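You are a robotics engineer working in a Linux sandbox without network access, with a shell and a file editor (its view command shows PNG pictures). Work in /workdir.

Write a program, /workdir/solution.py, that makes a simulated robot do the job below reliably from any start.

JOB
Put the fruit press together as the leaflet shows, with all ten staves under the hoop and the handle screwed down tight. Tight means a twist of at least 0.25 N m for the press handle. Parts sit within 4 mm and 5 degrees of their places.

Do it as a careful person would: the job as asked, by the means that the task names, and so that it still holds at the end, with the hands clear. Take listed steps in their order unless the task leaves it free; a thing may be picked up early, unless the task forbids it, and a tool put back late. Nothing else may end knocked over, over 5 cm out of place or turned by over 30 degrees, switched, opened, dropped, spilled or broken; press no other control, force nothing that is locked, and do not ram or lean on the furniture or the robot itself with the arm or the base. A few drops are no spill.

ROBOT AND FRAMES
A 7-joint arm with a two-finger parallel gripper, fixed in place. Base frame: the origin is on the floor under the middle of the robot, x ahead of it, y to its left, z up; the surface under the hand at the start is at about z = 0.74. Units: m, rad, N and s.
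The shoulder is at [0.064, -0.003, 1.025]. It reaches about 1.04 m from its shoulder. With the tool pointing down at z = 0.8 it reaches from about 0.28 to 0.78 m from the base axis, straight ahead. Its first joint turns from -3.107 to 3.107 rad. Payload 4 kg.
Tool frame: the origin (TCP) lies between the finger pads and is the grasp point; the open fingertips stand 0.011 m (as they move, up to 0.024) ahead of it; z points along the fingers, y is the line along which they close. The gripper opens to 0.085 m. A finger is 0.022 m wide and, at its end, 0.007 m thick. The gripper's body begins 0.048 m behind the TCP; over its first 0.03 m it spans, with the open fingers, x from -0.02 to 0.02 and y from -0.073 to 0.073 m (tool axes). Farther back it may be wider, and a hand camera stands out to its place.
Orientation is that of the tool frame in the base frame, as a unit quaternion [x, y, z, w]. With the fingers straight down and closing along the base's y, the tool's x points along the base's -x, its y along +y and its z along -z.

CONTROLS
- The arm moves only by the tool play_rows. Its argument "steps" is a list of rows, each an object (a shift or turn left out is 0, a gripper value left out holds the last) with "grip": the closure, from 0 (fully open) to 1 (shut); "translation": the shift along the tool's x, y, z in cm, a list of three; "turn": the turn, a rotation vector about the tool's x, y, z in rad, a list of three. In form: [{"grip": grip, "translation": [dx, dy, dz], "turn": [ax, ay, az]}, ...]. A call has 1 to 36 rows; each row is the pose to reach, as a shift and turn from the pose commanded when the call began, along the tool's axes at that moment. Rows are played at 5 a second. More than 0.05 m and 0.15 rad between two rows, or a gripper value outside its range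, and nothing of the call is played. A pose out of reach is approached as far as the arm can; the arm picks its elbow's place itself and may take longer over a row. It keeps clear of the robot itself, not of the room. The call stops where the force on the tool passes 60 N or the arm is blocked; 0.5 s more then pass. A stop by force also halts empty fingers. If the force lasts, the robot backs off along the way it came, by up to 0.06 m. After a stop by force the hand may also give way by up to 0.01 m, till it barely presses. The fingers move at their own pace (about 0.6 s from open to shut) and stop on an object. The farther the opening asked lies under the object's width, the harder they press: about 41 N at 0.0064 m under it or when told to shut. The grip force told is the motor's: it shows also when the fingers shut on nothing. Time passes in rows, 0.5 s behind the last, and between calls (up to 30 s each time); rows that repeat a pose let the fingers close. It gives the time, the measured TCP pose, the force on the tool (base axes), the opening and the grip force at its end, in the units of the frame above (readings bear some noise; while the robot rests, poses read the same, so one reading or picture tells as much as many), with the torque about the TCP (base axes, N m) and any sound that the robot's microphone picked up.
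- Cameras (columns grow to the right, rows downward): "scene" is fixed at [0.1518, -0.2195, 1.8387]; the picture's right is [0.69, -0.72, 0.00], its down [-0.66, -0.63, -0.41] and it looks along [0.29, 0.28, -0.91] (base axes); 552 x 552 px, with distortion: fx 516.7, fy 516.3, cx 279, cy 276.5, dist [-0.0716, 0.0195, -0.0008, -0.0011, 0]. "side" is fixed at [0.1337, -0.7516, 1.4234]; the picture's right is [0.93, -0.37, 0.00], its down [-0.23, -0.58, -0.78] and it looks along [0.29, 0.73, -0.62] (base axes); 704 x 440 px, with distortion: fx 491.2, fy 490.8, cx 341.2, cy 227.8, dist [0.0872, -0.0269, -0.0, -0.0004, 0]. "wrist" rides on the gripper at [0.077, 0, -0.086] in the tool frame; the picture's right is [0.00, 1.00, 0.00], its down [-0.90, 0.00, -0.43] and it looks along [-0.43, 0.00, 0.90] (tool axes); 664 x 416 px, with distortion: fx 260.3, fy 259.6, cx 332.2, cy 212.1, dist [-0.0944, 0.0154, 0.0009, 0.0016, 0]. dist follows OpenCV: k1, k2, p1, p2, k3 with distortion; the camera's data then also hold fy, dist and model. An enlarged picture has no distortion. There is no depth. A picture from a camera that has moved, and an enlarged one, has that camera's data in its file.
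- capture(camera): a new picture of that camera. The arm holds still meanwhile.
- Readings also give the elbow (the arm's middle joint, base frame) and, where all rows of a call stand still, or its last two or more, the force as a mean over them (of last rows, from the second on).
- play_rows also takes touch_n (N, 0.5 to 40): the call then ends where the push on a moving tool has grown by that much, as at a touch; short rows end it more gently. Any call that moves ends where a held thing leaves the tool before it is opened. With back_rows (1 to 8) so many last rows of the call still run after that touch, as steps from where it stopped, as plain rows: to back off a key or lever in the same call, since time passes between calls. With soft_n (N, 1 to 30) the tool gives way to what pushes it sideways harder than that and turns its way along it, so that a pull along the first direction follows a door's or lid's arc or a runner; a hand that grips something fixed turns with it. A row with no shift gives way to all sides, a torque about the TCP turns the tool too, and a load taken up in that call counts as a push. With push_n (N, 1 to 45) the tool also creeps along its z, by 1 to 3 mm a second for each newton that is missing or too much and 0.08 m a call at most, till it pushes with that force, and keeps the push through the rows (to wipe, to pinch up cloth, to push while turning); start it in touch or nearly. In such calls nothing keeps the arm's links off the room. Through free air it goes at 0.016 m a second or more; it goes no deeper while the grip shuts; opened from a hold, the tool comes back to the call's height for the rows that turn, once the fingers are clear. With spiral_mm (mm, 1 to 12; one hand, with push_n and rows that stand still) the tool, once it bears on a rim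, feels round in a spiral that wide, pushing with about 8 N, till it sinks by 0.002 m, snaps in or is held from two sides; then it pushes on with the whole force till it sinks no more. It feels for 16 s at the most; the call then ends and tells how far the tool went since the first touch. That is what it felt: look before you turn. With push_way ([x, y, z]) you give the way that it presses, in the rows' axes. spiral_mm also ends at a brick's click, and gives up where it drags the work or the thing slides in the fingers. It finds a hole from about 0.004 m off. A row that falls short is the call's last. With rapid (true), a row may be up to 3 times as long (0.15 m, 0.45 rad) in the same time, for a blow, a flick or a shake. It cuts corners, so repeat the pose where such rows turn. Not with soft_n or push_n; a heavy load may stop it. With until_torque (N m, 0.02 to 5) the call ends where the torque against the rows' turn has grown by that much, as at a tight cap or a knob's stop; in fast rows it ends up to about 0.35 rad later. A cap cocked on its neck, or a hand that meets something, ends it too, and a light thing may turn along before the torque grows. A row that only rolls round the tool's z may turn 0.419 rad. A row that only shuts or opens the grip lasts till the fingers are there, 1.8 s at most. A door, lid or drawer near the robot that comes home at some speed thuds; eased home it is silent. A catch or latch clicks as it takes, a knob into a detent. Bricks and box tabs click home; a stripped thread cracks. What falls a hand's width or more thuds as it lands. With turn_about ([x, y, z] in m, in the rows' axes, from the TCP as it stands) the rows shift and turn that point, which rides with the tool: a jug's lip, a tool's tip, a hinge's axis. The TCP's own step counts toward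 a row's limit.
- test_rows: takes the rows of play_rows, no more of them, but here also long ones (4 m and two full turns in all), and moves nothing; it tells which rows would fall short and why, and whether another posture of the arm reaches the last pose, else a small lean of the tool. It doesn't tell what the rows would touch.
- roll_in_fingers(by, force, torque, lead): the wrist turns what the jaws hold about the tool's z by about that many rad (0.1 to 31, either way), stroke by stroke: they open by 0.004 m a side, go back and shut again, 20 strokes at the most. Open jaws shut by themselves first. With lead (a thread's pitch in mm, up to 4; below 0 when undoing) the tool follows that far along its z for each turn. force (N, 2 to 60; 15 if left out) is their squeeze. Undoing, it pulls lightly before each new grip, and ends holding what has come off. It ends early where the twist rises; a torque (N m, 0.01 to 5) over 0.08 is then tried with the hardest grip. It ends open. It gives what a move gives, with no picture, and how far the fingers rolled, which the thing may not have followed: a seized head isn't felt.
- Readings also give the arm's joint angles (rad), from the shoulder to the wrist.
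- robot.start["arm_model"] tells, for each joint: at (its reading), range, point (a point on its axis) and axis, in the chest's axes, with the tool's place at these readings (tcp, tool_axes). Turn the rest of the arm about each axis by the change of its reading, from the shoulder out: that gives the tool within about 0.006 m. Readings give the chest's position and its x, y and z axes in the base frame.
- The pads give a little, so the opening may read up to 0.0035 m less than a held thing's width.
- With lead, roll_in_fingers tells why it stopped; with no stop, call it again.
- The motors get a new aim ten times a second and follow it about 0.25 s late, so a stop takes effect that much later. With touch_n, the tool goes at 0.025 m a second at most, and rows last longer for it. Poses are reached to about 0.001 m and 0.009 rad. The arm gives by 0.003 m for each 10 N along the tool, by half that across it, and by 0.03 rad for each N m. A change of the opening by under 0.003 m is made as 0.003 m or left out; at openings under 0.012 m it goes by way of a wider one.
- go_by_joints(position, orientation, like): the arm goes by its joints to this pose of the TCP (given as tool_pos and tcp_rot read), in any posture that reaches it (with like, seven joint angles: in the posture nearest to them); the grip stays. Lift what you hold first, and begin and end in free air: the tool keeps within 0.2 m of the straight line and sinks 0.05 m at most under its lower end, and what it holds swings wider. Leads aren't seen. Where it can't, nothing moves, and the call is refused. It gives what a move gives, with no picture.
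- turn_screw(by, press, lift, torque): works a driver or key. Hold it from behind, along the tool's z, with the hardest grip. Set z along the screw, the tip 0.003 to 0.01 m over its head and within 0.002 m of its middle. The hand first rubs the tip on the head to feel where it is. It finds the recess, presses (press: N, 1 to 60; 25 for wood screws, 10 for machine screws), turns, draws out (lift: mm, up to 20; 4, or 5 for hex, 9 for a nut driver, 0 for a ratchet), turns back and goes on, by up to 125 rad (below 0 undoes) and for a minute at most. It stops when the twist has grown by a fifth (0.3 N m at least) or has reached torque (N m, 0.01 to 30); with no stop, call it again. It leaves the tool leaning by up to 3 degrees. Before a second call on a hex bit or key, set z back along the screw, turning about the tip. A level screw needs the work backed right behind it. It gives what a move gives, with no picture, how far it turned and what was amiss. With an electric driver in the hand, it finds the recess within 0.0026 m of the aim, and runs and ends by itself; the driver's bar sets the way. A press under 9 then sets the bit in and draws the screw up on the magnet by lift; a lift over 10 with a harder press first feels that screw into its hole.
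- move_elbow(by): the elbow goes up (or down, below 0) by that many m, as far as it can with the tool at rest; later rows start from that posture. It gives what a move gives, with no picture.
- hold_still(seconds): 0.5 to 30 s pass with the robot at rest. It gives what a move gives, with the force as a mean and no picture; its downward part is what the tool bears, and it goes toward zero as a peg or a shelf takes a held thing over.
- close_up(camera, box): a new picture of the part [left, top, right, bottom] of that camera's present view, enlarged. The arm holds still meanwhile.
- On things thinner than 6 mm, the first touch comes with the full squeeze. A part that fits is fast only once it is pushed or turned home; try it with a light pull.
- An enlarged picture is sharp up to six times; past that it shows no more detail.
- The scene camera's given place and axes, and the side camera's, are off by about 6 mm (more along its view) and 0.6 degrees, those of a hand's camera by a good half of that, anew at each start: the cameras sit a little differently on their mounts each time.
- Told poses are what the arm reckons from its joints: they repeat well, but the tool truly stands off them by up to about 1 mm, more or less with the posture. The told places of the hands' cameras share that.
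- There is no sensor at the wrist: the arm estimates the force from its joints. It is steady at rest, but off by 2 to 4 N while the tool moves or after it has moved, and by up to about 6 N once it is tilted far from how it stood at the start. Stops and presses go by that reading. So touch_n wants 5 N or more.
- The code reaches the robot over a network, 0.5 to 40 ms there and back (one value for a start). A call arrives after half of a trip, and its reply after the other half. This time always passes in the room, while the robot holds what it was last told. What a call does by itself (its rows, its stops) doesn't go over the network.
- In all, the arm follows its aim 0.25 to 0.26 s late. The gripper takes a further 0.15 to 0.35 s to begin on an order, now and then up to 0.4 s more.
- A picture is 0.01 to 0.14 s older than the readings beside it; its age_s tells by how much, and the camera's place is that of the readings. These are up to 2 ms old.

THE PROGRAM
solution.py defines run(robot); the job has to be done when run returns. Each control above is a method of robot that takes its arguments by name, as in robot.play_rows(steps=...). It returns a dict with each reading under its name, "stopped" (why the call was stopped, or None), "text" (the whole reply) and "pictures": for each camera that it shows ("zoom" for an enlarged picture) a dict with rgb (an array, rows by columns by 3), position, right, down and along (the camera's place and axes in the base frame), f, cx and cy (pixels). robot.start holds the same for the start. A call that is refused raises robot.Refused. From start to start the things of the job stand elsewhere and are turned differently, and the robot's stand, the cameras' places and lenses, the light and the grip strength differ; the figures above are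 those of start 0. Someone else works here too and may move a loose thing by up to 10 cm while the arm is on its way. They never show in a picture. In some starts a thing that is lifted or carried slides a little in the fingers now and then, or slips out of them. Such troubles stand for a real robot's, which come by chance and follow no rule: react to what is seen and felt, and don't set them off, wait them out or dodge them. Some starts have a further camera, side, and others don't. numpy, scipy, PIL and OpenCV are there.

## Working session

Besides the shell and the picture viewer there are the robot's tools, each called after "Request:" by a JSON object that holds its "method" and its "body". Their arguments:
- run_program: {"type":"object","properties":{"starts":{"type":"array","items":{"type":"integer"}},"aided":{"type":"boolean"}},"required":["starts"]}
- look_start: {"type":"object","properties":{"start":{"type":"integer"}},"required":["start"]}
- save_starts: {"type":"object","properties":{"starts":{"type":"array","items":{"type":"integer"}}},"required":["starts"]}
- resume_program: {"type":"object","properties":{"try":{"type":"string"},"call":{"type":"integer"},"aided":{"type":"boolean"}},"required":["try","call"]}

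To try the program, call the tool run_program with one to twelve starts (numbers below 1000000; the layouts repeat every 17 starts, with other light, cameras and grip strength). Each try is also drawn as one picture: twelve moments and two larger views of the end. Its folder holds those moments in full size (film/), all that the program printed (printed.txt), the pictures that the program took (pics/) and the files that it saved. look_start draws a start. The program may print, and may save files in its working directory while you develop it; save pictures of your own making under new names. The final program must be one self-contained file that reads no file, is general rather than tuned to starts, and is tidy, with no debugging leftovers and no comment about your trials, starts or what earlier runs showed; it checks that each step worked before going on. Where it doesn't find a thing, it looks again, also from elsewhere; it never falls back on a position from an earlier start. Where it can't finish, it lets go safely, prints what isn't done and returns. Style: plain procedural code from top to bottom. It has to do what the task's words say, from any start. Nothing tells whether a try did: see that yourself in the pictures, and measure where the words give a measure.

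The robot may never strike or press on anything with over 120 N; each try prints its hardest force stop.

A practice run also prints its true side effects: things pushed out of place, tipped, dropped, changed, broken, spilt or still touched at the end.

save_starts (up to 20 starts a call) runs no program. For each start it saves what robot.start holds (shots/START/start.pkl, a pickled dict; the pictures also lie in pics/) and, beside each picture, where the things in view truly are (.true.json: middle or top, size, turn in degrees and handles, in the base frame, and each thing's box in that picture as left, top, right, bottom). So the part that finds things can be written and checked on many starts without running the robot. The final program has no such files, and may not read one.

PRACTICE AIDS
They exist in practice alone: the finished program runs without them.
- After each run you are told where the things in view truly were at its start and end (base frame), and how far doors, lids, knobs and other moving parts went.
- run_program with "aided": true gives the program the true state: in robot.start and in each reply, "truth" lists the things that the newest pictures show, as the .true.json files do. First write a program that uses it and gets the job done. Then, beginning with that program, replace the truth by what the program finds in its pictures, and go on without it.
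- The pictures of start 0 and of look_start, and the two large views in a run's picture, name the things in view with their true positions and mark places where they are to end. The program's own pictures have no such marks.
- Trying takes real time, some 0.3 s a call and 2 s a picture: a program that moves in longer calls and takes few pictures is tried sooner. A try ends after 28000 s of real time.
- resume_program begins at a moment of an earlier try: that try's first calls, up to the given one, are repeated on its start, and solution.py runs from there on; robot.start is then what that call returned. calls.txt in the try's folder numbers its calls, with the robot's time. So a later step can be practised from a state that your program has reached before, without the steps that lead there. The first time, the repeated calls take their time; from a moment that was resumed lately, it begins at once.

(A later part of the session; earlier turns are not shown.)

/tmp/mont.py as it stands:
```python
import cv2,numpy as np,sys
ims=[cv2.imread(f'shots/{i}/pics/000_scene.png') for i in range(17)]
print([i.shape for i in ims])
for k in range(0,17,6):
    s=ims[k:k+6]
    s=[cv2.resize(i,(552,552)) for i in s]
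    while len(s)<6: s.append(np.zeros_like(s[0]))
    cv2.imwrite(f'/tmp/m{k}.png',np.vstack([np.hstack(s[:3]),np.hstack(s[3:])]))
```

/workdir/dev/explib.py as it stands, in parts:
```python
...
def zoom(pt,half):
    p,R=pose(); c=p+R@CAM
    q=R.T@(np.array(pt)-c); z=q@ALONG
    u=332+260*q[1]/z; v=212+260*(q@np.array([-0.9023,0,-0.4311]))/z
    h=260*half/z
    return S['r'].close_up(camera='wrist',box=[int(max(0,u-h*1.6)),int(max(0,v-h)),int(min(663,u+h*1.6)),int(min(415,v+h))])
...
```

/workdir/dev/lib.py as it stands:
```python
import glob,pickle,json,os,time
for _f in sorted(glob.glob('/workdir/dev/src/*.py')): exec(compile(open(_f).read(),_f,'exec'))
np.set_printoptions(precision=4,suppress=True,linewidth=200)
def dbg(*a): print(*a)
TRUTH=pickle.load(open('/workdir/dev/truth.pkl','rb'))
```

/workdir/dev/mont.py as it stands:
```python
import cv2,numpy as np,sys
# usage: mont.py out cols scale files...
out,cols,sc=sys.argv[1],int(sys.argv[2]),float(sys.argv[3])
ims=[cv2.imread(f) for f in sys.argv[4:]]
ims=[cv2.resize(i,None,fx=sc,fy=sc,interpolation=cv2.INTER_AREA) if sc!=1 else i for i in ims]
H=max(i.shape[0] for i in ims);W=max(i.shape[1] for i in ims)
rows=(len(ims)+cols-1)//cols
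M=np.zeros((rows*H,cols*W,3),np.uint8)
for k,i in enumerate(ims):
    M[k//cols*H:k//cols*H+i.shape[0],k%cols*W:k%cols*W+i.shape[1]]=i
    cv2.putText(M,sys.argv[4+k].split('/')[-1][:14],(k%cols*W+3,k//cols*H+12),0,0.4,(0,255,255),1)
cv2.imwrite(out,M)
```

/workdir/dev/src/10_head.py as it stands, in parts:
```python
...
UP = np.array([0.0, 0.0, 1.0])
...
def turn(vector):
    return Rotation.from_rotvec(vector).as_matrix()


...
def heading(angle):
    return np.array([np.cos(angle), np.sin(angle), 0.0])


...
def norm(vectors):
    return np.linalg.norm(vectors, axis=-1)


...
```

View /workdir/start0/pics/000_scene.png

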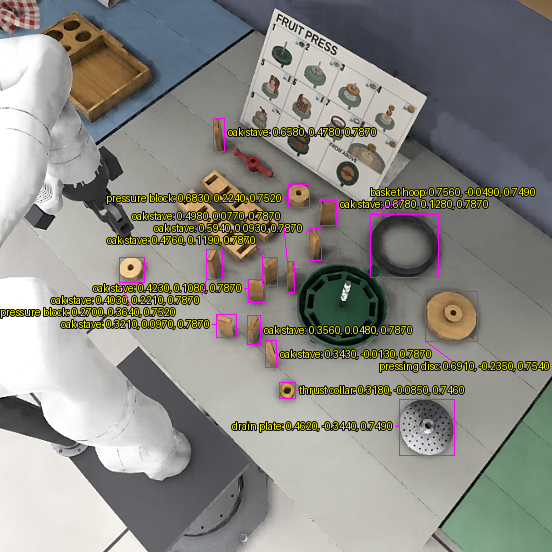

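View /workdir/start0/pics/000_side.png

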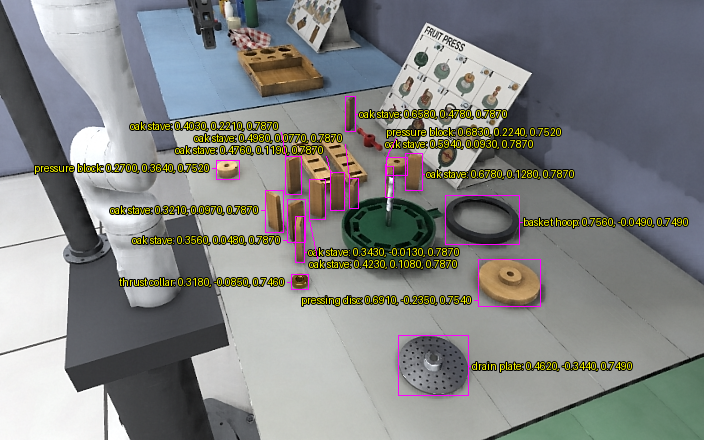

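```bash
cd /workdir/dev; python3 mont.py /tmp/a.png 3 0.75 $(ls ../runs/007_start0/pics/*zoom.png | head -12); python3 mont.py /tmp/b.png 3 0.75 $(ls ../runs/007_start0/pics/*zoom.png | tail -12); ls ../pics ../runs/005_start0/pics | head -80; cat ../runs/007_start0/pics/002_zoom.json; python3 -c "
import pickle
T=pickle.load(open('truth.pkl','rb'))
for t in T[0]: print(t)"
```

```text
../pics:

../runs/005_start0/pics:
000_scene.json
000_scene.png
000_side.json
000_side.png
000_wrist.json
000_wrist.png
003_zoom.json
003_zoom.png
004_zoom.json
004_zoom.png
006_zoom.json
006_zoom.png
009_zoom.json
009_zoom.png
010_zoom.json
010_zoom.png
013_zoom.json
013_zoom.png
016_zoom.json
016_zoom.png
017_zoom.json
017_zoom.png
020_zoom.json
020_zoom.png
023_zoom.json
023_zoom.png
024_zoom.json
024_zoom.png
027_zoom.json
027_zoom.png
030_zoom.json
030_zoom.png
031_zoom.json
031_zoom.png
034_zoom.json
034_zoom.png
037_zoom.json
037_zoom.png
038_zoom.json
038_zoom.png
041_zoom.json
041_zoom.png
044_zoom.json
044_zoom.png
045_zoom.json
045_zoom.png
047_zoom.json
047_zoom.png
066_zoom.json
066_zoom.png
067_wrist.json
067_wrist.png
069_zoom.json
069_zoom.png
070_wrist.json
070_wrist.png
073_zoom.json
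073_zoom.png
074_wrist.json
074_wrist.png
076_zoom.json
076_zoom.png
077_wrist.json
077_wrist.png
081_zoom.json
081_zoom.png
082_wrist.json
082_wrist.png
084_zoom.json
084_zoom.png
085_wrist.json
085_wrist.png
087_zoom.json
087_zoom.png
088_wrist.json
088_wrist.png
091_zoom.json
{"position": [0.3496, 0.3664, 1.237], "right": [0.7804, -0.6253, -0.0043], "down": [-0.5627, -0.7053, 0.4313], "along": [-0.2726, -0.3341, -0.9022], "f": 385.1, "cx": 584.8, "cy": 371.2, "age_s": 0.039}{'name': 'oak stave', 'centre': [0.476, 0.119, 0.787], 'size': [0.012, 0.032, 0.095], 'yaw': -102.0, 'tilt': 0, 'foot_top_z': [0.74, 0.835], 'box': [262, 257, 277, 285]}
{'name': 'oak stave', 'centre': [0.594, 0.093, 0.787], 'size': [0.012, 0.032, 0.095], 'yaw': 155.0, 'tilt': 0, 'foot_top_z': [0.74, 0.835], 'box': [309, 228, 321, 260]}
{'name': 'oak stave', 'centre': [0.658, 0.478, 0.787], 'size': [0.012, 0.032, 0.095], 'yaw': -50.0, 'tilt': 0, 'foot_top_z': [0.74, 0.835], 'box': [213, 118, 224, 151]}
{'name': 'oak stave', 'centre': [0.498, 0.077, 0.787], 'size': [0.012, 0.032, 0.095], 'yaw': 139.0, 'tilt': 0, 'foot_top_z': [0.74, 0.835], 'box': [287, 261, 294, 292]}
{'name': 'oak stave', 'centre': [0.321, 0.097, 0.787], 'size': [0.012, 0.032, 0.095], 'yaw': -152.0, 'tilt': 0, 'foot_top_z': [0.74, 0.835], 'box': [216, 314, 236, 337]}
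{'name': 'oak stave', 'centre': [0.343, -0.013, 0.787], 'size': [0.012, 0.032, 0.095], 'yaw': -26.0, 'tilt': 0, 'foot_top_z': [0.74, 0.835], 'box': [265, 340, 276, 367]}
{'name': 'oak stave', 'centre': [0.423, 0.108, 0.787], 'size': [0.012, 0.032, 0.095], 'yaw': -145.0, 'tilt': 0, 'foot_top_z': [0.74, 0.835], 'box': [248, 279, 265, 302]}
{'name': 'oak stave', 'centre': [0.678, 0.128, 0.787], 'size': [0.012, 0.032, 0.095], 'yaw': 52.0, 'tilt': 0, 'foot_top_z': [0.74, 0.835], 'box': [319, 200, 336, 225]}
{'name': 'oak stave', 'centre': [0.356, 0.048, 0.787], 'size': [0.012, 0.032, 0.095], 'yaw': 109.0, 'tilt': 0, 'foot_top_z': [0.74, 0.835], 'box': [247, 315, 260, 344]}
{'name': 'oak stave', 'centre': [0.403, 0.221, 0.787], 'size': [0.012, 0.032, 0.095], 'yaw': 113.0, 'tilt': 0, 'foot_top_z': [0.74, 0.835], 'box': [206, 249, 222, 279]}
{'name': 'drain plate', 'centre': [0.462, -0.344, 0.749], 'size': [0.112, 0.112, 0.018], 'yaw': 169.0, 'tilt': 0, 'foot_top_z': [0.74, 0.758], 'box': [399, 399, 454, 455]}
{'name': 'pressing disc', 'centre': [0.691, -0.235, 0.754], 'size': [0.112, 0.112, 0.028], 'yaw': -68.0, 'tilt': 0, 'foot_top_z': [0.74, 0.768], 'box': [425, 291, 477, 341]}
{'name': 'pressure block', 'centre': [0.27, 0.364, 0.752], 'size': [0.052, 0.052, 0.024], 'yaw': 20.0, 'tilt': 0, 'foot_top_z': [0.74, 0.764], 'box': [119, 257, 144, 282]}
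{'name': 'pressure block', 'centre': [0.683, 0.224, 0.752], 'size': [0.052, 0.052, 0.024], 'yaw': 164.0, 'tilt': 0, 'foot_top_z': [0.74, 0.764], 'box': [288, 184, 309, 207]}
{'name': 'basket hoop', 'centre': [0.756, -0.049, 0.749], 'size': [0.158, 0.158, 0.019], 'yaw': 9.0, 'tilt': 0, 'foot_top_z': [0.74, 0.759], 'box': [370, 214, 438, 277]}
{'name': 'thrust collar', 'centre': [0.318, -0.085, 0.746], 'size': [0.032, 0.032, 0.012], 'yaw': -91.0, 'tilt': 0, 'foot_top_z': [0.74, 0.752], 'box': [279, 382, 295, 398]}
```

View /tmp/a.png

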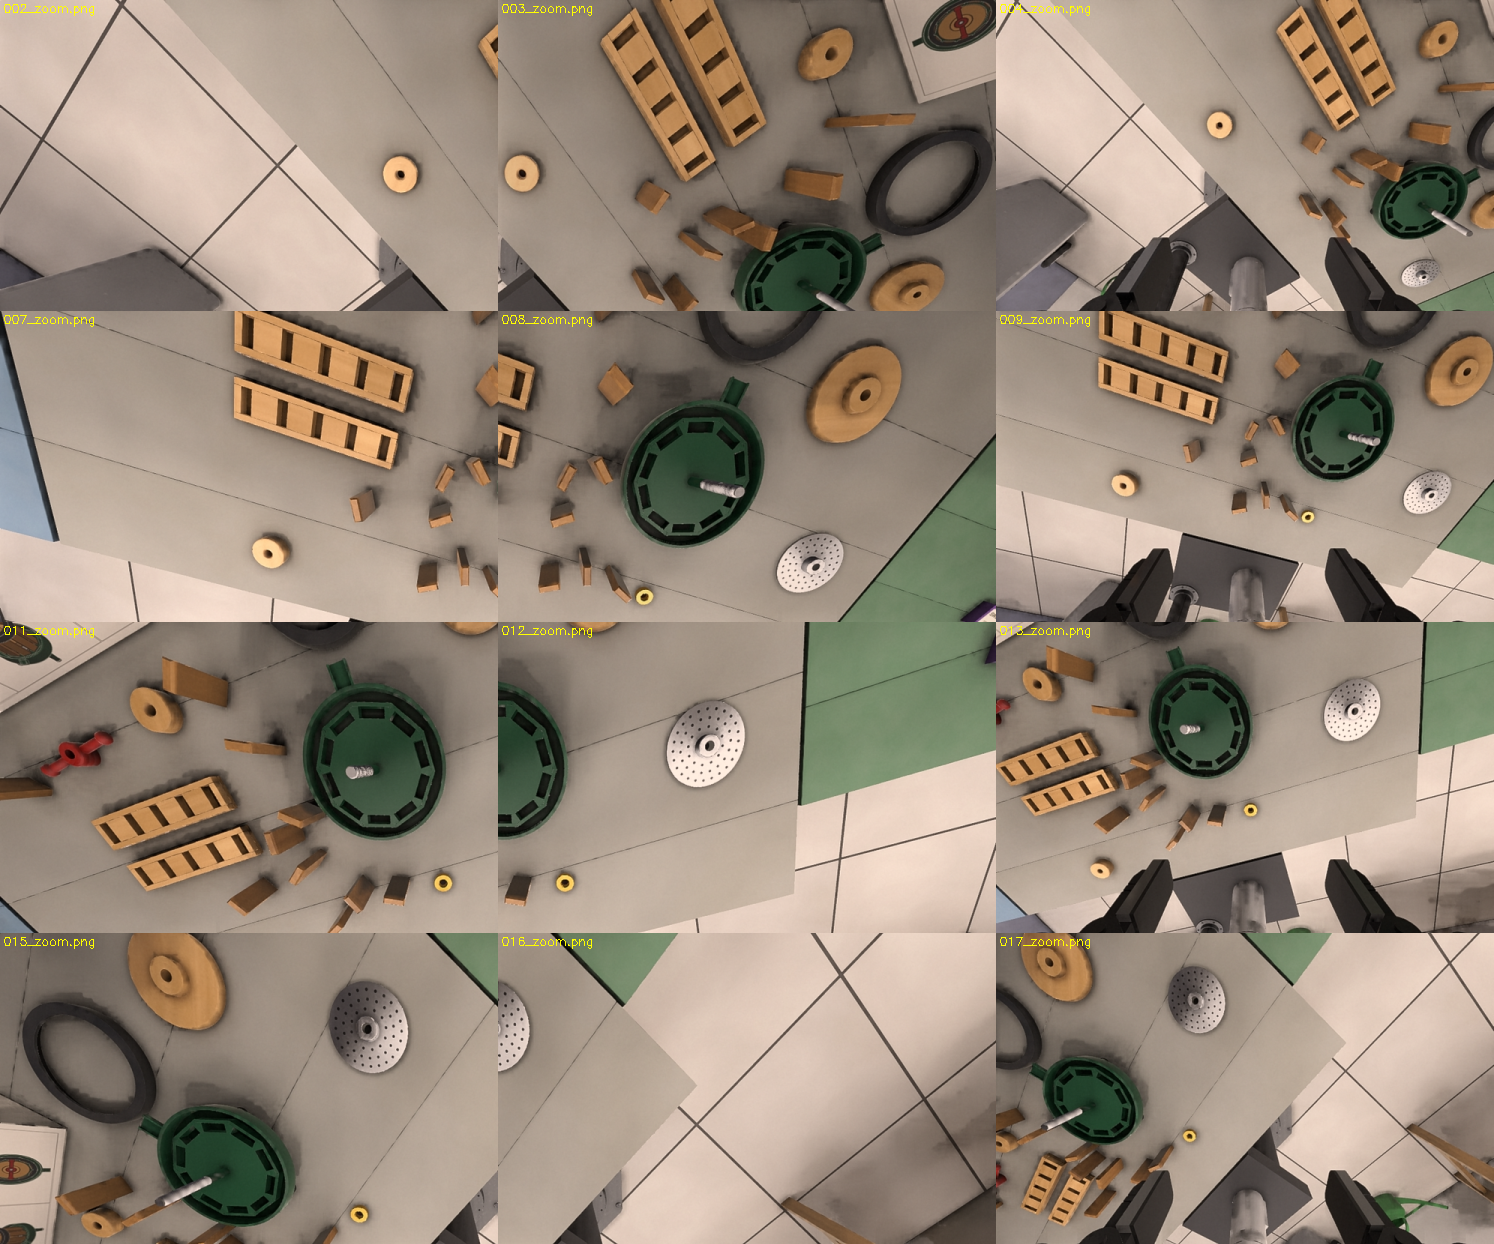

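View /tmp/b.png

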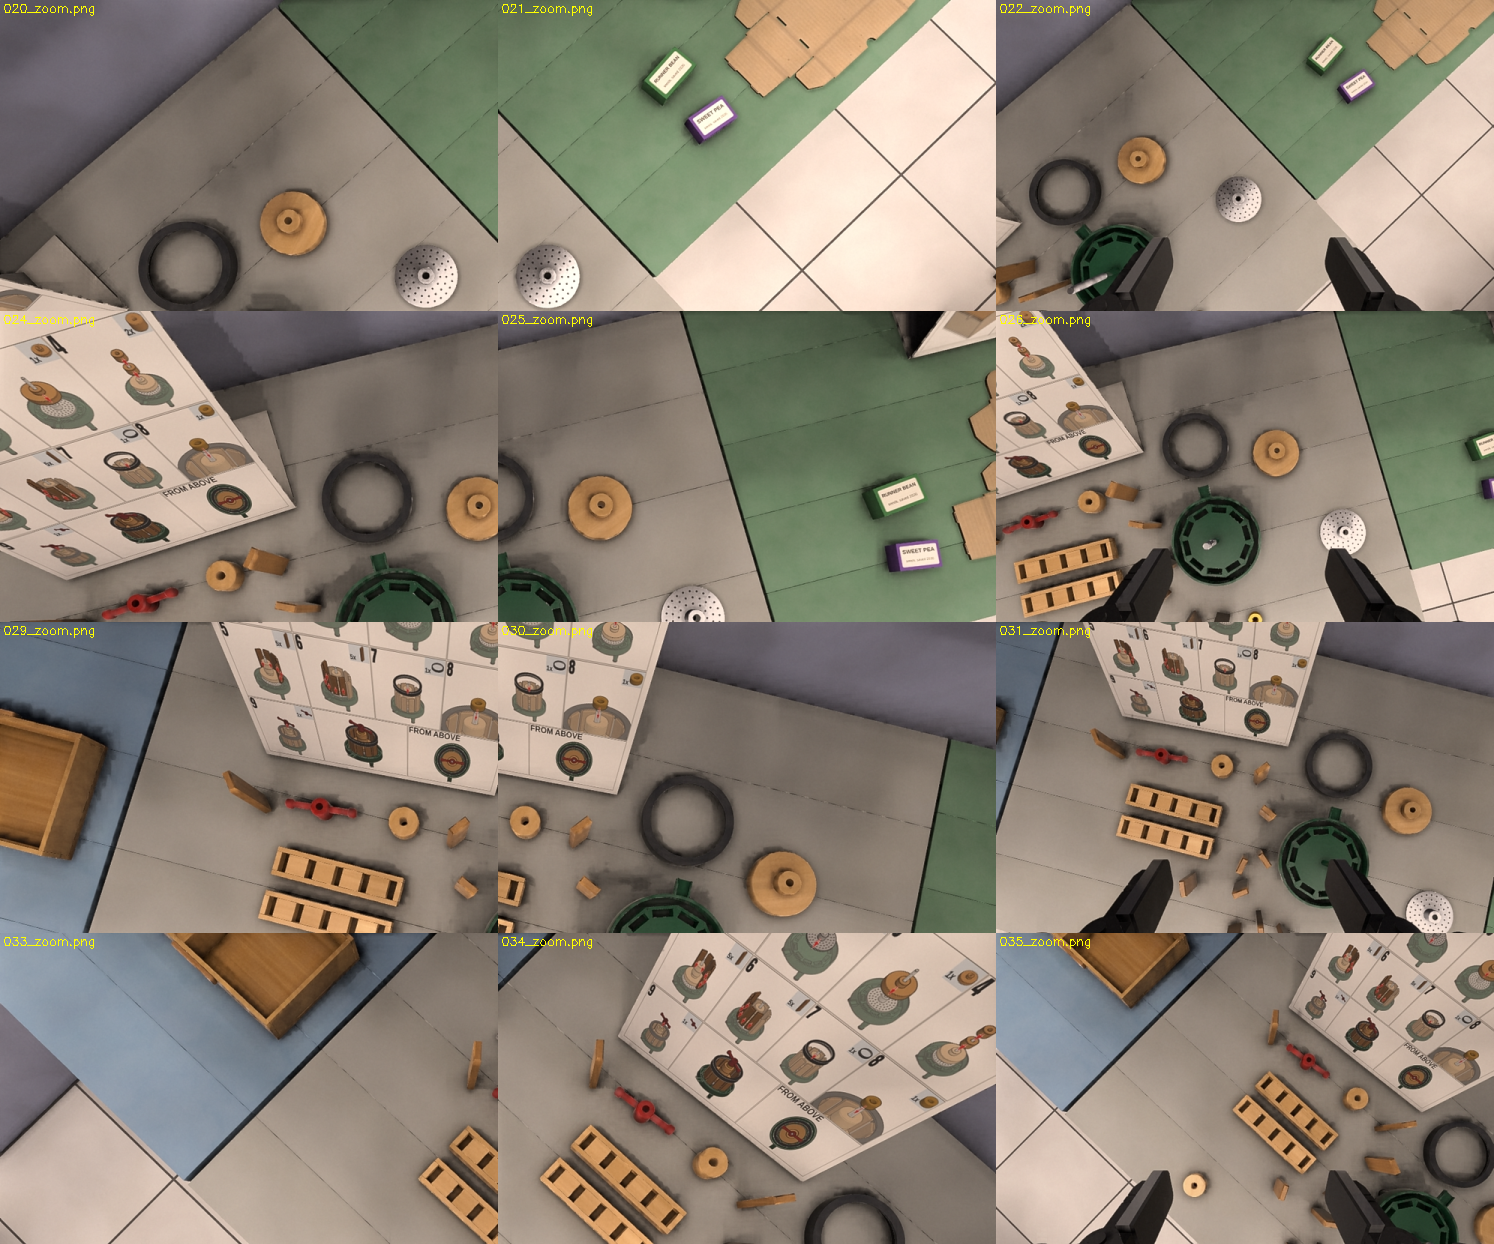

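```bash
cd /workdir/dev; python3 - <<'E'
import cv2,glob,numpy as np
fs=sorted(glob.glob('../runs/005_start0/pics/*zoom.png'))
print(len(fs))
ims=[cv2.imread(f) for f in fs[:20]]
ims=[cv2.resize((255*(i/255.)**0.7).astype(np.uint8),None,fx=0.55,fy=0.55,interpolation=cv2.INTER_AREA) for i in ims]
for i,f in zip(ims,fs): cv2.putText(i,f[-12:-9],(3,12),0,0.4,(0,255,255),1)
cv2.imwrite('/tmp/a.png',np.vstack([np.hstack(ims[k:k+4]) for k in range(0,20,4)]))
E
cat m3.py | head -60
```

```text
57
import sys; sys.path.insert(0,'dev')
from fit0 import *
L=pickle.load(open('dev/log5.pkl','rb')); xb,cal=pickle.load(open('dev/cal5.pkl','rb'))
P=[mkview(l['pic']) for l in L if l['tag']=='part']
def fc(name,V,c,z,r,ws=(12,8,4,3,2),half=0,fixc=False):
    def m(y,v):
        Q,T=circ(np.array([*(c if fixc else y[:2]),y[2]]),y[3],120)
        return Q,T
    y,_=fit(V,m,[*c,z,r],cal,False,ws); print(name,(y*1000).round(2)); return y
y=fc('disc hole',P[0:3],[0.691,-0.235],0.768,0.0065)
fc('disc hub',P[0:3],y[:2],0.767,0.02,(5,3,2)); fc('disc rim',P[0:3],y[:2],0.756,0.056,(5,3,2))
y=fc('plate hole',P[3:6],[0.462,-0.344],0.758,0.0065)
fc('plate hub',P[3:6],y[:2],0.757,0.015,(5,3,2)); fc('plate rim',P[3:6],y[:2],0.743,0.056,(5,3,2))
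y=fc('collar hole',P[6:9],[0.318,-0.085],0.752,0.008,(20,12,8,4,3))
fc('collar hole2',P[6:9],y[:2],0.751,0.0065,(8,4,3)); fc('collar rim',P[6:9],y[:2],0.751,0.016,(5,3,2))
y=fc('block rim',P[12:15],[0.27,0.364],0.763,0.026)
fc('block hole',P[12:15],y[:2],0.764,0.0085,(8,4,3));fc('block hole',P[12:15],y[:2],0.762,0.0065,(8,4,3))
c=tri(P[15:18],[(260*1.5,96*1.5),(169*1.5,140*1.5),(203*1.5,203*1.5)]); print(c)
y=fc('handle hole',P[15:18],c[:2],c[2],0.006)
fc('handle hub',P[15:18],y[:2],y[2]-0.001,0.015,(8,4,3))
print('knob',tri(P[15:17],[(211*1.5,243*1.5),(25*1.5,155*1.5)]),tri(P[16:18],[(323*1.5,124*1.5),(215*1.5,46*1.5)]))
y=fc('hoop in',P[18:21],[0.756,-0.049],0.759,0.063)
fc('hoop out',P[18:21],y[:2],0.759,0.079)
def st(y,v):
    x0,y0,z,a,hx,hy=y; e=np.array([np.cos(a),np.sin(a),0]); t=np.array([-e[1],e[0],0]); c=np.array([x0,y0,z])
    k=[c+e*hx*i+t*hy*j for i,j in((1,1),(1,-1),(-1,-1),(-1,1))]
    return cat([seg(k[i],k[i-1],12) for i in range(4)])
y,_=fit(P[9:12],st,[0.343,-0.013,0.835,np.radians(-26),0.004,0.014],cal,False,(5,3,2,2)); print(y*1000,np.degrees(y[3]))
y2,_=fit(P[9:12],st,[*y[:2],0.831,y[3],0.006,0.016],cal,False,(4,3,2,2)); print(y2*1000,np.degrees(y2[3]))
cv2.imwrite('/tmp/a.png',np.hstack([draw(v,np.vstack([st(y,v)[0],st(y2,v)[0]]),cal,2.5)[250:950,600:1100] for v in P[9:12]]))
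```

View /tmp/a.png

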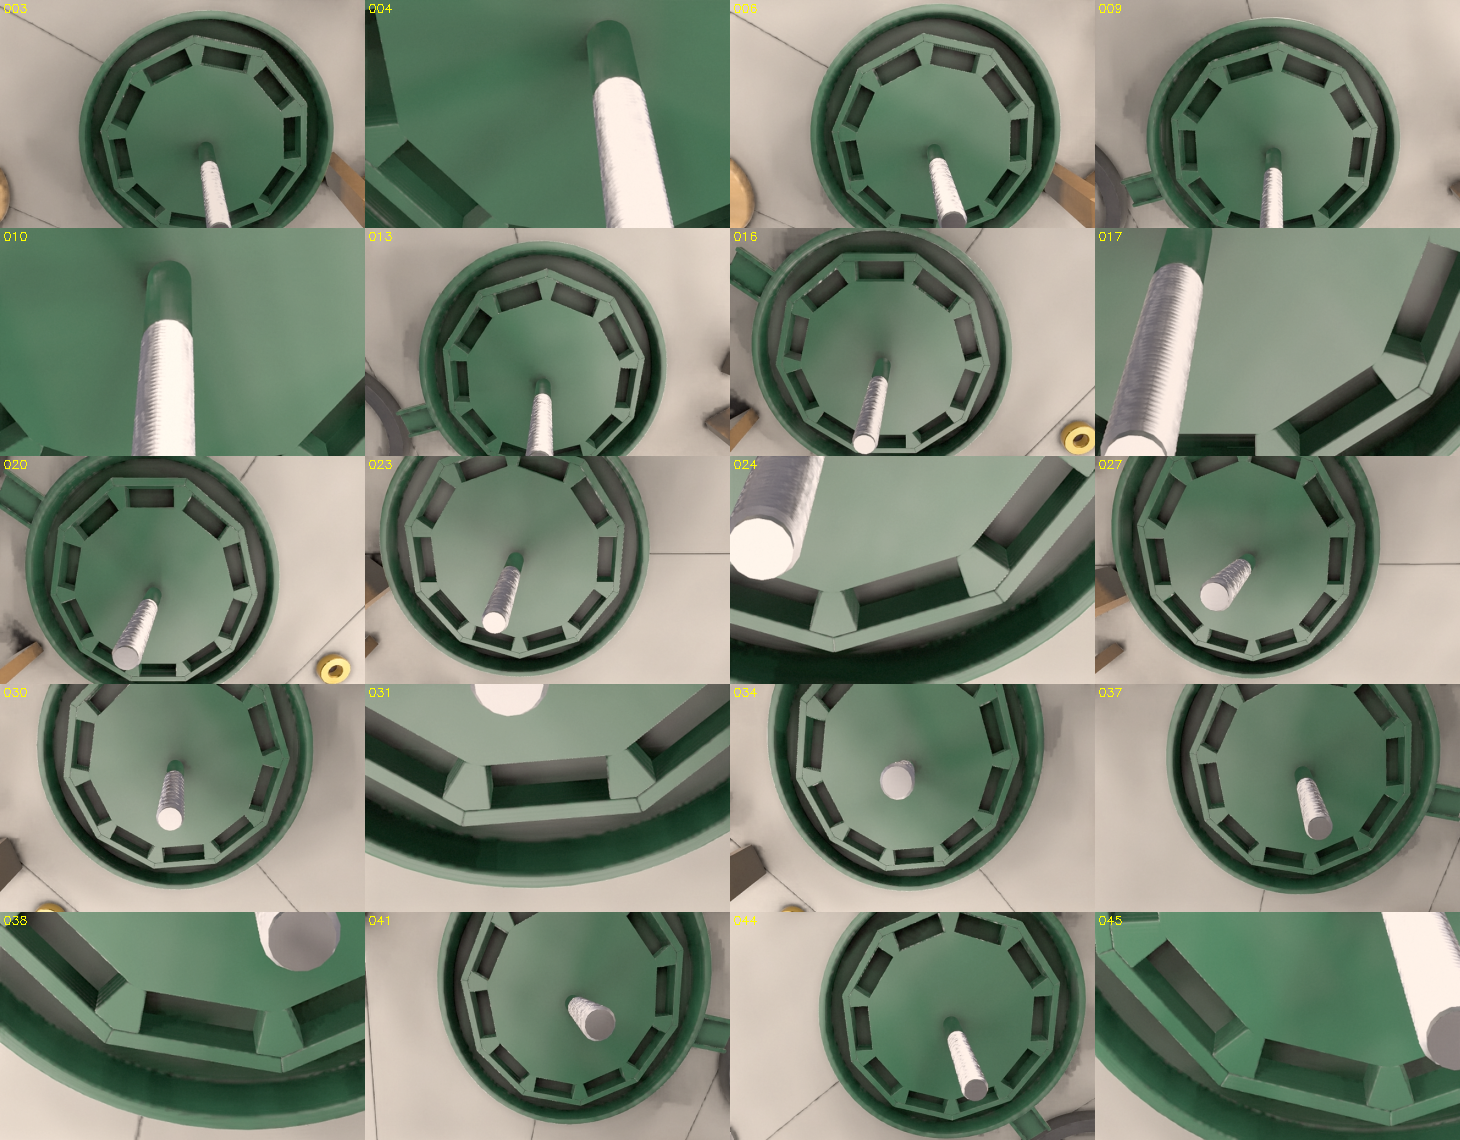

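```bash
cd /workdir/dev; cat > /tmp/col.py <<'E'
exec(open('/workdir/dev/lib.py').read())
def load(k):
    d=glob.glob(f'/workdir/runs/00[78]_start{k}')[0]
    fs=sorted(glob.glob(d+'/pics/*zoom.png'))
    V=[]
    for f in fs:
        j=json.load(open(f[:-3]+'json'))
        if j['f']<350: continue
        j['rgb']=cv2.imread(f)[:,:,::-1]; j['C']=np.array([j['right'],j['down'],j['along']]).T
        V.append(j)
    return V
def pr(v,P):
    q=(P-v['position'])@v['C']; return np.c_[v['cx']+v['f']*q[:,0]/q[:,2],v['cy']+v['f']*q[:,1]/q[:,2]]
from collections import defaultdict
S=defaultdict(list)
for k in range(17):
    V=load(k)
    G=np.array([[x,y,0.74] for x in np.arange(0.3,0.8,0.01) for y in np.arange(-0.4,0.5,0.01)])
    def samp(P):
        out=[]
        for v in V:
            u=pr(v,P).round().astype(int); ok=(u[:,0]>0)&(u[:,0]<664)&(u[:,1]>0)&(u[:,1]<416)
            out.append(v['rgb'][u[ok,1],u[ok,0]])
        return np.vstack(out).astype(float)
    tab=samp(G); t=np.median(tab,0)
    def feat(c):
        c=np.log((c+4)/(t+4)); return np.c_[c[:,0]-c[:,1],c[:,1]-c[:,2],c[:,1]]
    print(k,t,np.percentile(feat(tab),[20,80],axis=0).ravel().round(2))
    for th in TRUTH[k]:
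        c=np.array(th['centre']); n=th['name']
        r,z={'oak stave':(0.001,0.095),'drain plate':(0.035,0.004),'pressing disc':(0.04,0.014),'pressure block':(0.017,0.024),'basket hoop':(0.072,0.019),'thrust collar':(0.012,0.012)}[n]
        P=np.array([[c[0]+r*np.cos(a),c[1]+r*np.sin(a),0.74+z] for a in np.arange(8)*0.785])
        S[n].append(np.median(feat(samp(P)),0))
for n in S: print(n,np.percentile(S[n],[0,10,50,90,100],axis=0).T.round(2).tolist())
E
python3 /tmp/col.py
```

```text
Traceback (most recent call last):
  File "/tmp/col.py", line 25, in <module>
    tab=samp(G); t=np.median(tab,0)
  File "/tmp/col.py", line 23, in samp
    out.append(v['rgb'][u[ok,1],u[ok,0]])
               ~~~~~~~~^^^^^^^^^^^^^^^^^
IndexError: index 415 is out of bounds for axis 0 with size 415
```

```bash
cd /workdir/dev; sed -i 's/u\[:,0\]<664/u[:,0]<660/; s/u\[:,1\]<416/u[:,1]<412/' /tmp/col.py; python3 /tmp/col.py
```

```text
0 [139. 123. 106.] [-0.03 -0.05 -0.41 -0.    0.1   0.18]
1 [136. 129. 111.] [-0.03 -0.06 -0.39  0.01  0.08  0.17]
2 [134. 137. 131.] [-0.03 -0.04 -0.38  0.    0.15  0.18]
3 [140. 135. 125.] [-0.03 -0.05 -0.39  0.01  0.12  0.18]
4 [146. 136. 119.] [-0.03 -0.05 -0.4   0.    0.14  0.17]
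5 [117. 123. 118.] [-0.03 -0.06 -0.39  0.01  0.1   0.19]
6 [145. 143. 132.] [-0.03 -0.04 -0.39  0.    0.15  0.19]
7 [137. 134. 122.] [-0.03 -0.05 -0.38  0.    0.13  0.18]
8 [144. 138. 121.] [-0.02 -0.05 -0.4   0.    0.06  0.18]
9 [123. 112.  99.] [-0.02 -0.06 -0.37  0.02  0.1   0.21]
10 [125. 132. 128.] [-0.03 -0.06 -0.37  0.01  0.09  0.18]
11 [146. 139. 127.] [-0.02 -0.04 -0.37  0.    0.15  0.16]
12 [156. 157. 143.] [-0.02 -0.04 -0.4   0.01  0.16  0.17]
13 [138. 126. 108.] [-0.03 -0.05 -0.31  0.01  0.08  0.18]
14 [142. 139. 126.] [-0.04 -0.07 -0.43  0.01  0.15  0.17]
15 [147. 143. 126.] [-0.02 -0.06 -0.38  0.01  0.15  0.18]
16 [140. 134. 122.] [-0.03 -0.05 -0.39  0.01  0.14  0.2 ]
oak stave [[0.02, 0.18, 0.24, 0.29, 0.31], [-0.02, 0.15, 0.29, 0.38, 0.41], [-0.71, -0.33, -0.12, 0.13, 0.21]]
drain plate [[-0.04, -0.03, -0.03, -0.02, -0.01], [-0.11, -0.11, -0.1, -0.08, -0.07], [-0.05, 0.14, 0.45, 0.56, 0.68]]
pressing disc [[0.17, 0.19, 0.2, 0.21, 0.21], [0.24, 0.28, 0.31, 0.32, 0.32], [-0.01, 0.0, 0.07, 0.2, 0.28]]
pressure block [[0.07, 0.15, 0.19, 0.21, 0.22], [0.18, 0.21, 0.28, 0.34, 0.35], [-0.01, 0.03, 0.18, 0.38, 0.44]]
basket hoop [[-0.05, -0.04, -0.03, -0.02, -0.01], [-0.15, -0.14, -0.12, -0.1, -0.09], [-1.16, -1.1, -1.06, -1.02, -0.98]]
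thrust collar [[0.08, 0.16, 0.2, 0.22, 0.22], [0.53, 0.56, 0.65, 0.77, 0.78], [-0.81, -0.68, -0.22, 0.15, 0.49]]
```

```bash
cd /workdir/dev; cat > src/30_shapes.py <<'E'
# ------------------------------------------------------------------ shapes
# A shape's origin is the middle of its underside. Its edges are rows of a point and a direction.

def line(start, end, spacing=0.003):
    start, end = np.array(start), np.array(end)
    count = max(1, round(norm(end - start) / spacing))
    shares = (np.arange(count)[:, None] + 0.5) / count
    return np.c_[start + shares * (end - start), np.tile(unit(end - start), (count, 1))]


def outline(corners):
    return np.vstack([line(corners[k - 1], corners[k]) for k in range(len(corners))])


def rectangle(half_x, half_y, height, middle=0.0):
    return np.array([[middle + i * half_x, j * half_y, height] for i, j in ((1, 1), (1, -1), (-1, -1), (-1, 1))])


def circle(radius, height):
    angles = np.linspace(0, 2 * np.pi, int(20 + 900 * radius), endpoint=False)
    return np.array([np.r_[radius * heading(a) + height * UP, heading(a + np.pi / 2)] for a in angles])


def make_shape(name, tint, face, rings=(), boxes=(), edges=(), period=0.0):
    """Rings are (bore, radius, bottom, top), boxes (half x, half y, bottom, top).

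    The face is the height at which the shape shows best from above, and the
    period is the turn after which it looks the same again (0 if it is round).
    """
    edges = list(edges)
    for bore, radius, bottom, top in rings:
        edges += [circle(radius, bottom), circle(radius, top)] + ([circle(bore, top)] if bore else [])
    edges = np.vstack(edges)
    return SimpleNamespace(name=name, tint=tint, face=face, rings=rings, boxes=boxes, edges=edges,
                           period=period, height=edges[:, 2].max(), radius=norm(edges[:, :2]).max())


def inside(shape, points):
    x, y, z = np.moveaxis(points, -1, 0)
    off_axis, within = np.hypot(x, y), np.zeros(x.shape, bool)
    for bore, radius, bottom, top in shape.rings:
        within |= (off_axis >= bore) & (off_axis < radius) & (z > bottom) & (z < top)
    for half_x, half_y, bottom, top in shape.boxes:
        within |= (abs(x) < half_x) & (abs(y) < half_y) & (z > bottom) & (z < top)
    return within


def stave_shape():
    foot, ankle = rectangle(0.004, 0.014, 0.0), rectangle(0.006, 0.016, 0.003)
    neck, top = rectangle(0.006, 0.016, 0.092), rectangle(0.004, 0.014, 0.095)
    edges = [outline(corners) for corners in (foot, ankle, neck, top)]
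    edges += [line(low, high, 0.005) for low, high in zip(ankle, neck)]
    return make_shape("stave", WOOD, 0.093, edges=edges, period=np.pi,
                      boxes=[(0.006, 0.016, 0.003, 0.092), (0.004, 0.014, 0.0, 0.095)])


def pan_shape():
    edges = [circle(0.0959, 0.064), circle(0.0912, 0.064)]
    for k in range(10):
        pocket = rectangle(0.0064, 0.0164, PAN_FLOOR, POCKET_RADIUS)
        edges.append(outline(pocket @ turn(UP * k * np.pi / 5).T))
    return make_shape("pan", GREEN, 0.061, edges=edges, period=np.pi / 5,
                      rings=[(0.0, 0.006, PAN_FLOOR, SPINDLE_TOP)], boxes=[])


def handle_shape():
    edges = [line([i * 0.02, j * 0.005, 0.013], [i * 0.052, j * 0.005, 0.013]) for i in (-1, 1) for j in (-1, 1)]
    return make_shape("handle", RED, 0.017, edges=edges, period=np.pi,
                      rings=[(0.0064, 0.016, 0.0, 0.026)], boxes=[(0.066, 0.005, 0.008, 0.0175)])


PAN, STAVE, HANDLE = pan_shape(), stave_shape(), handle_shape()
PLATE = make_shape("drain plate", STEEL, 0.003, [(0.0067, 0.056, 0.0, 0.004), (0.0067, 0.015, 0.004, 0.018)])
DISC = make_shape("pressing disc", WOOD, 0.013, [(0.0067, 0.056, 0.0, 0.014), (0.0067, 0.02, 0.014, 0.028)])
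BLOCK = make_shape("block", WOOD, 0.023, [(0.0067, 0.026, 0.0, 0.024)])
HOOP = make_shape("hoop", BLACK, 0.018, [(0.075, 0.079, 0.0, 0.014), (0.065, 0.079, 0.014, 0.019)])
COLLAR = make_shape("collar", BRASS, 0.011, [(0.0066, 0.016, 0.0, 0.012)])


E
python3 - <<'E'
import cv2,glob,numpy as np
fs=sorted(glob.glob('/workdir/runs/005_start0/pics/*zoom.png'))
fs=fs[20:]
print([f[-12:-9] for f in fs])
ims=[cv2.imread(f) for f in fs[:24]]
ims=[cv2.resize((255*(i/255.)**0.7).astype(np.uint8),(365,229),interpolation=cv2.INTER_AREA) for i in ims]
for i,f in zip(ims,fs): cv2.putText(i,f[-12:-9],(3,12),0,0.4,(0,255,255),1)
cv2.imwrite('/tmp/a.png',np.vstack([np.hstack(ims[k:k+4]) for k in range(0,24,4)]))
E
```

```text
['047', '066', '069', '073', '076', '081', '084', '087', '091', '095', '096', '097', '098', '099', '100', '101', '104', '107', '110', '112', '115', '118', '121', '124', '126', '128', '131', '133', '136', '138', '141', '143', '146', '148', '150', '153', '155']
```

View /tmp/a.png

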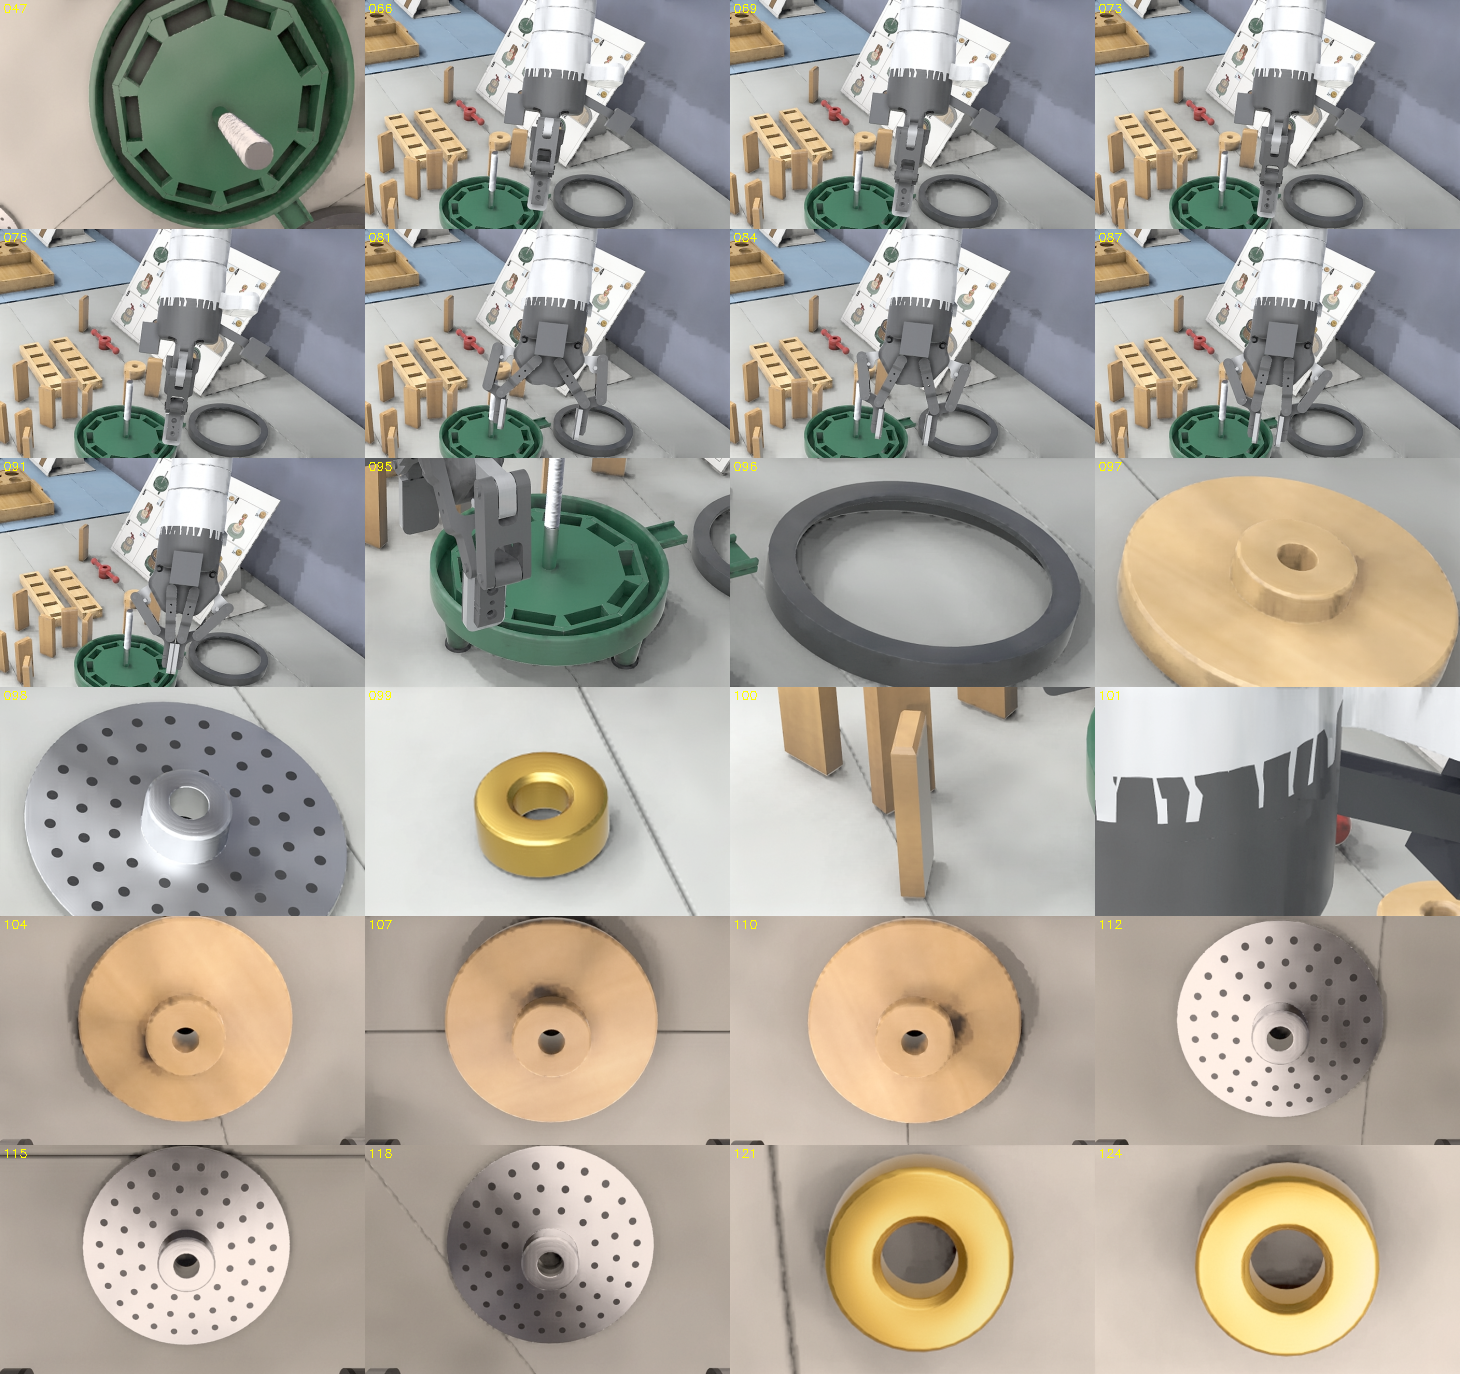

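```bash
cd /workdir/dev; P=../runs/005_start0/pics; python3 mont.py /tmp/a.png 3 0.7 $P/{128,131,136,138,141,143,146,148,150}_zoom.png
```

```text
(no output)
```

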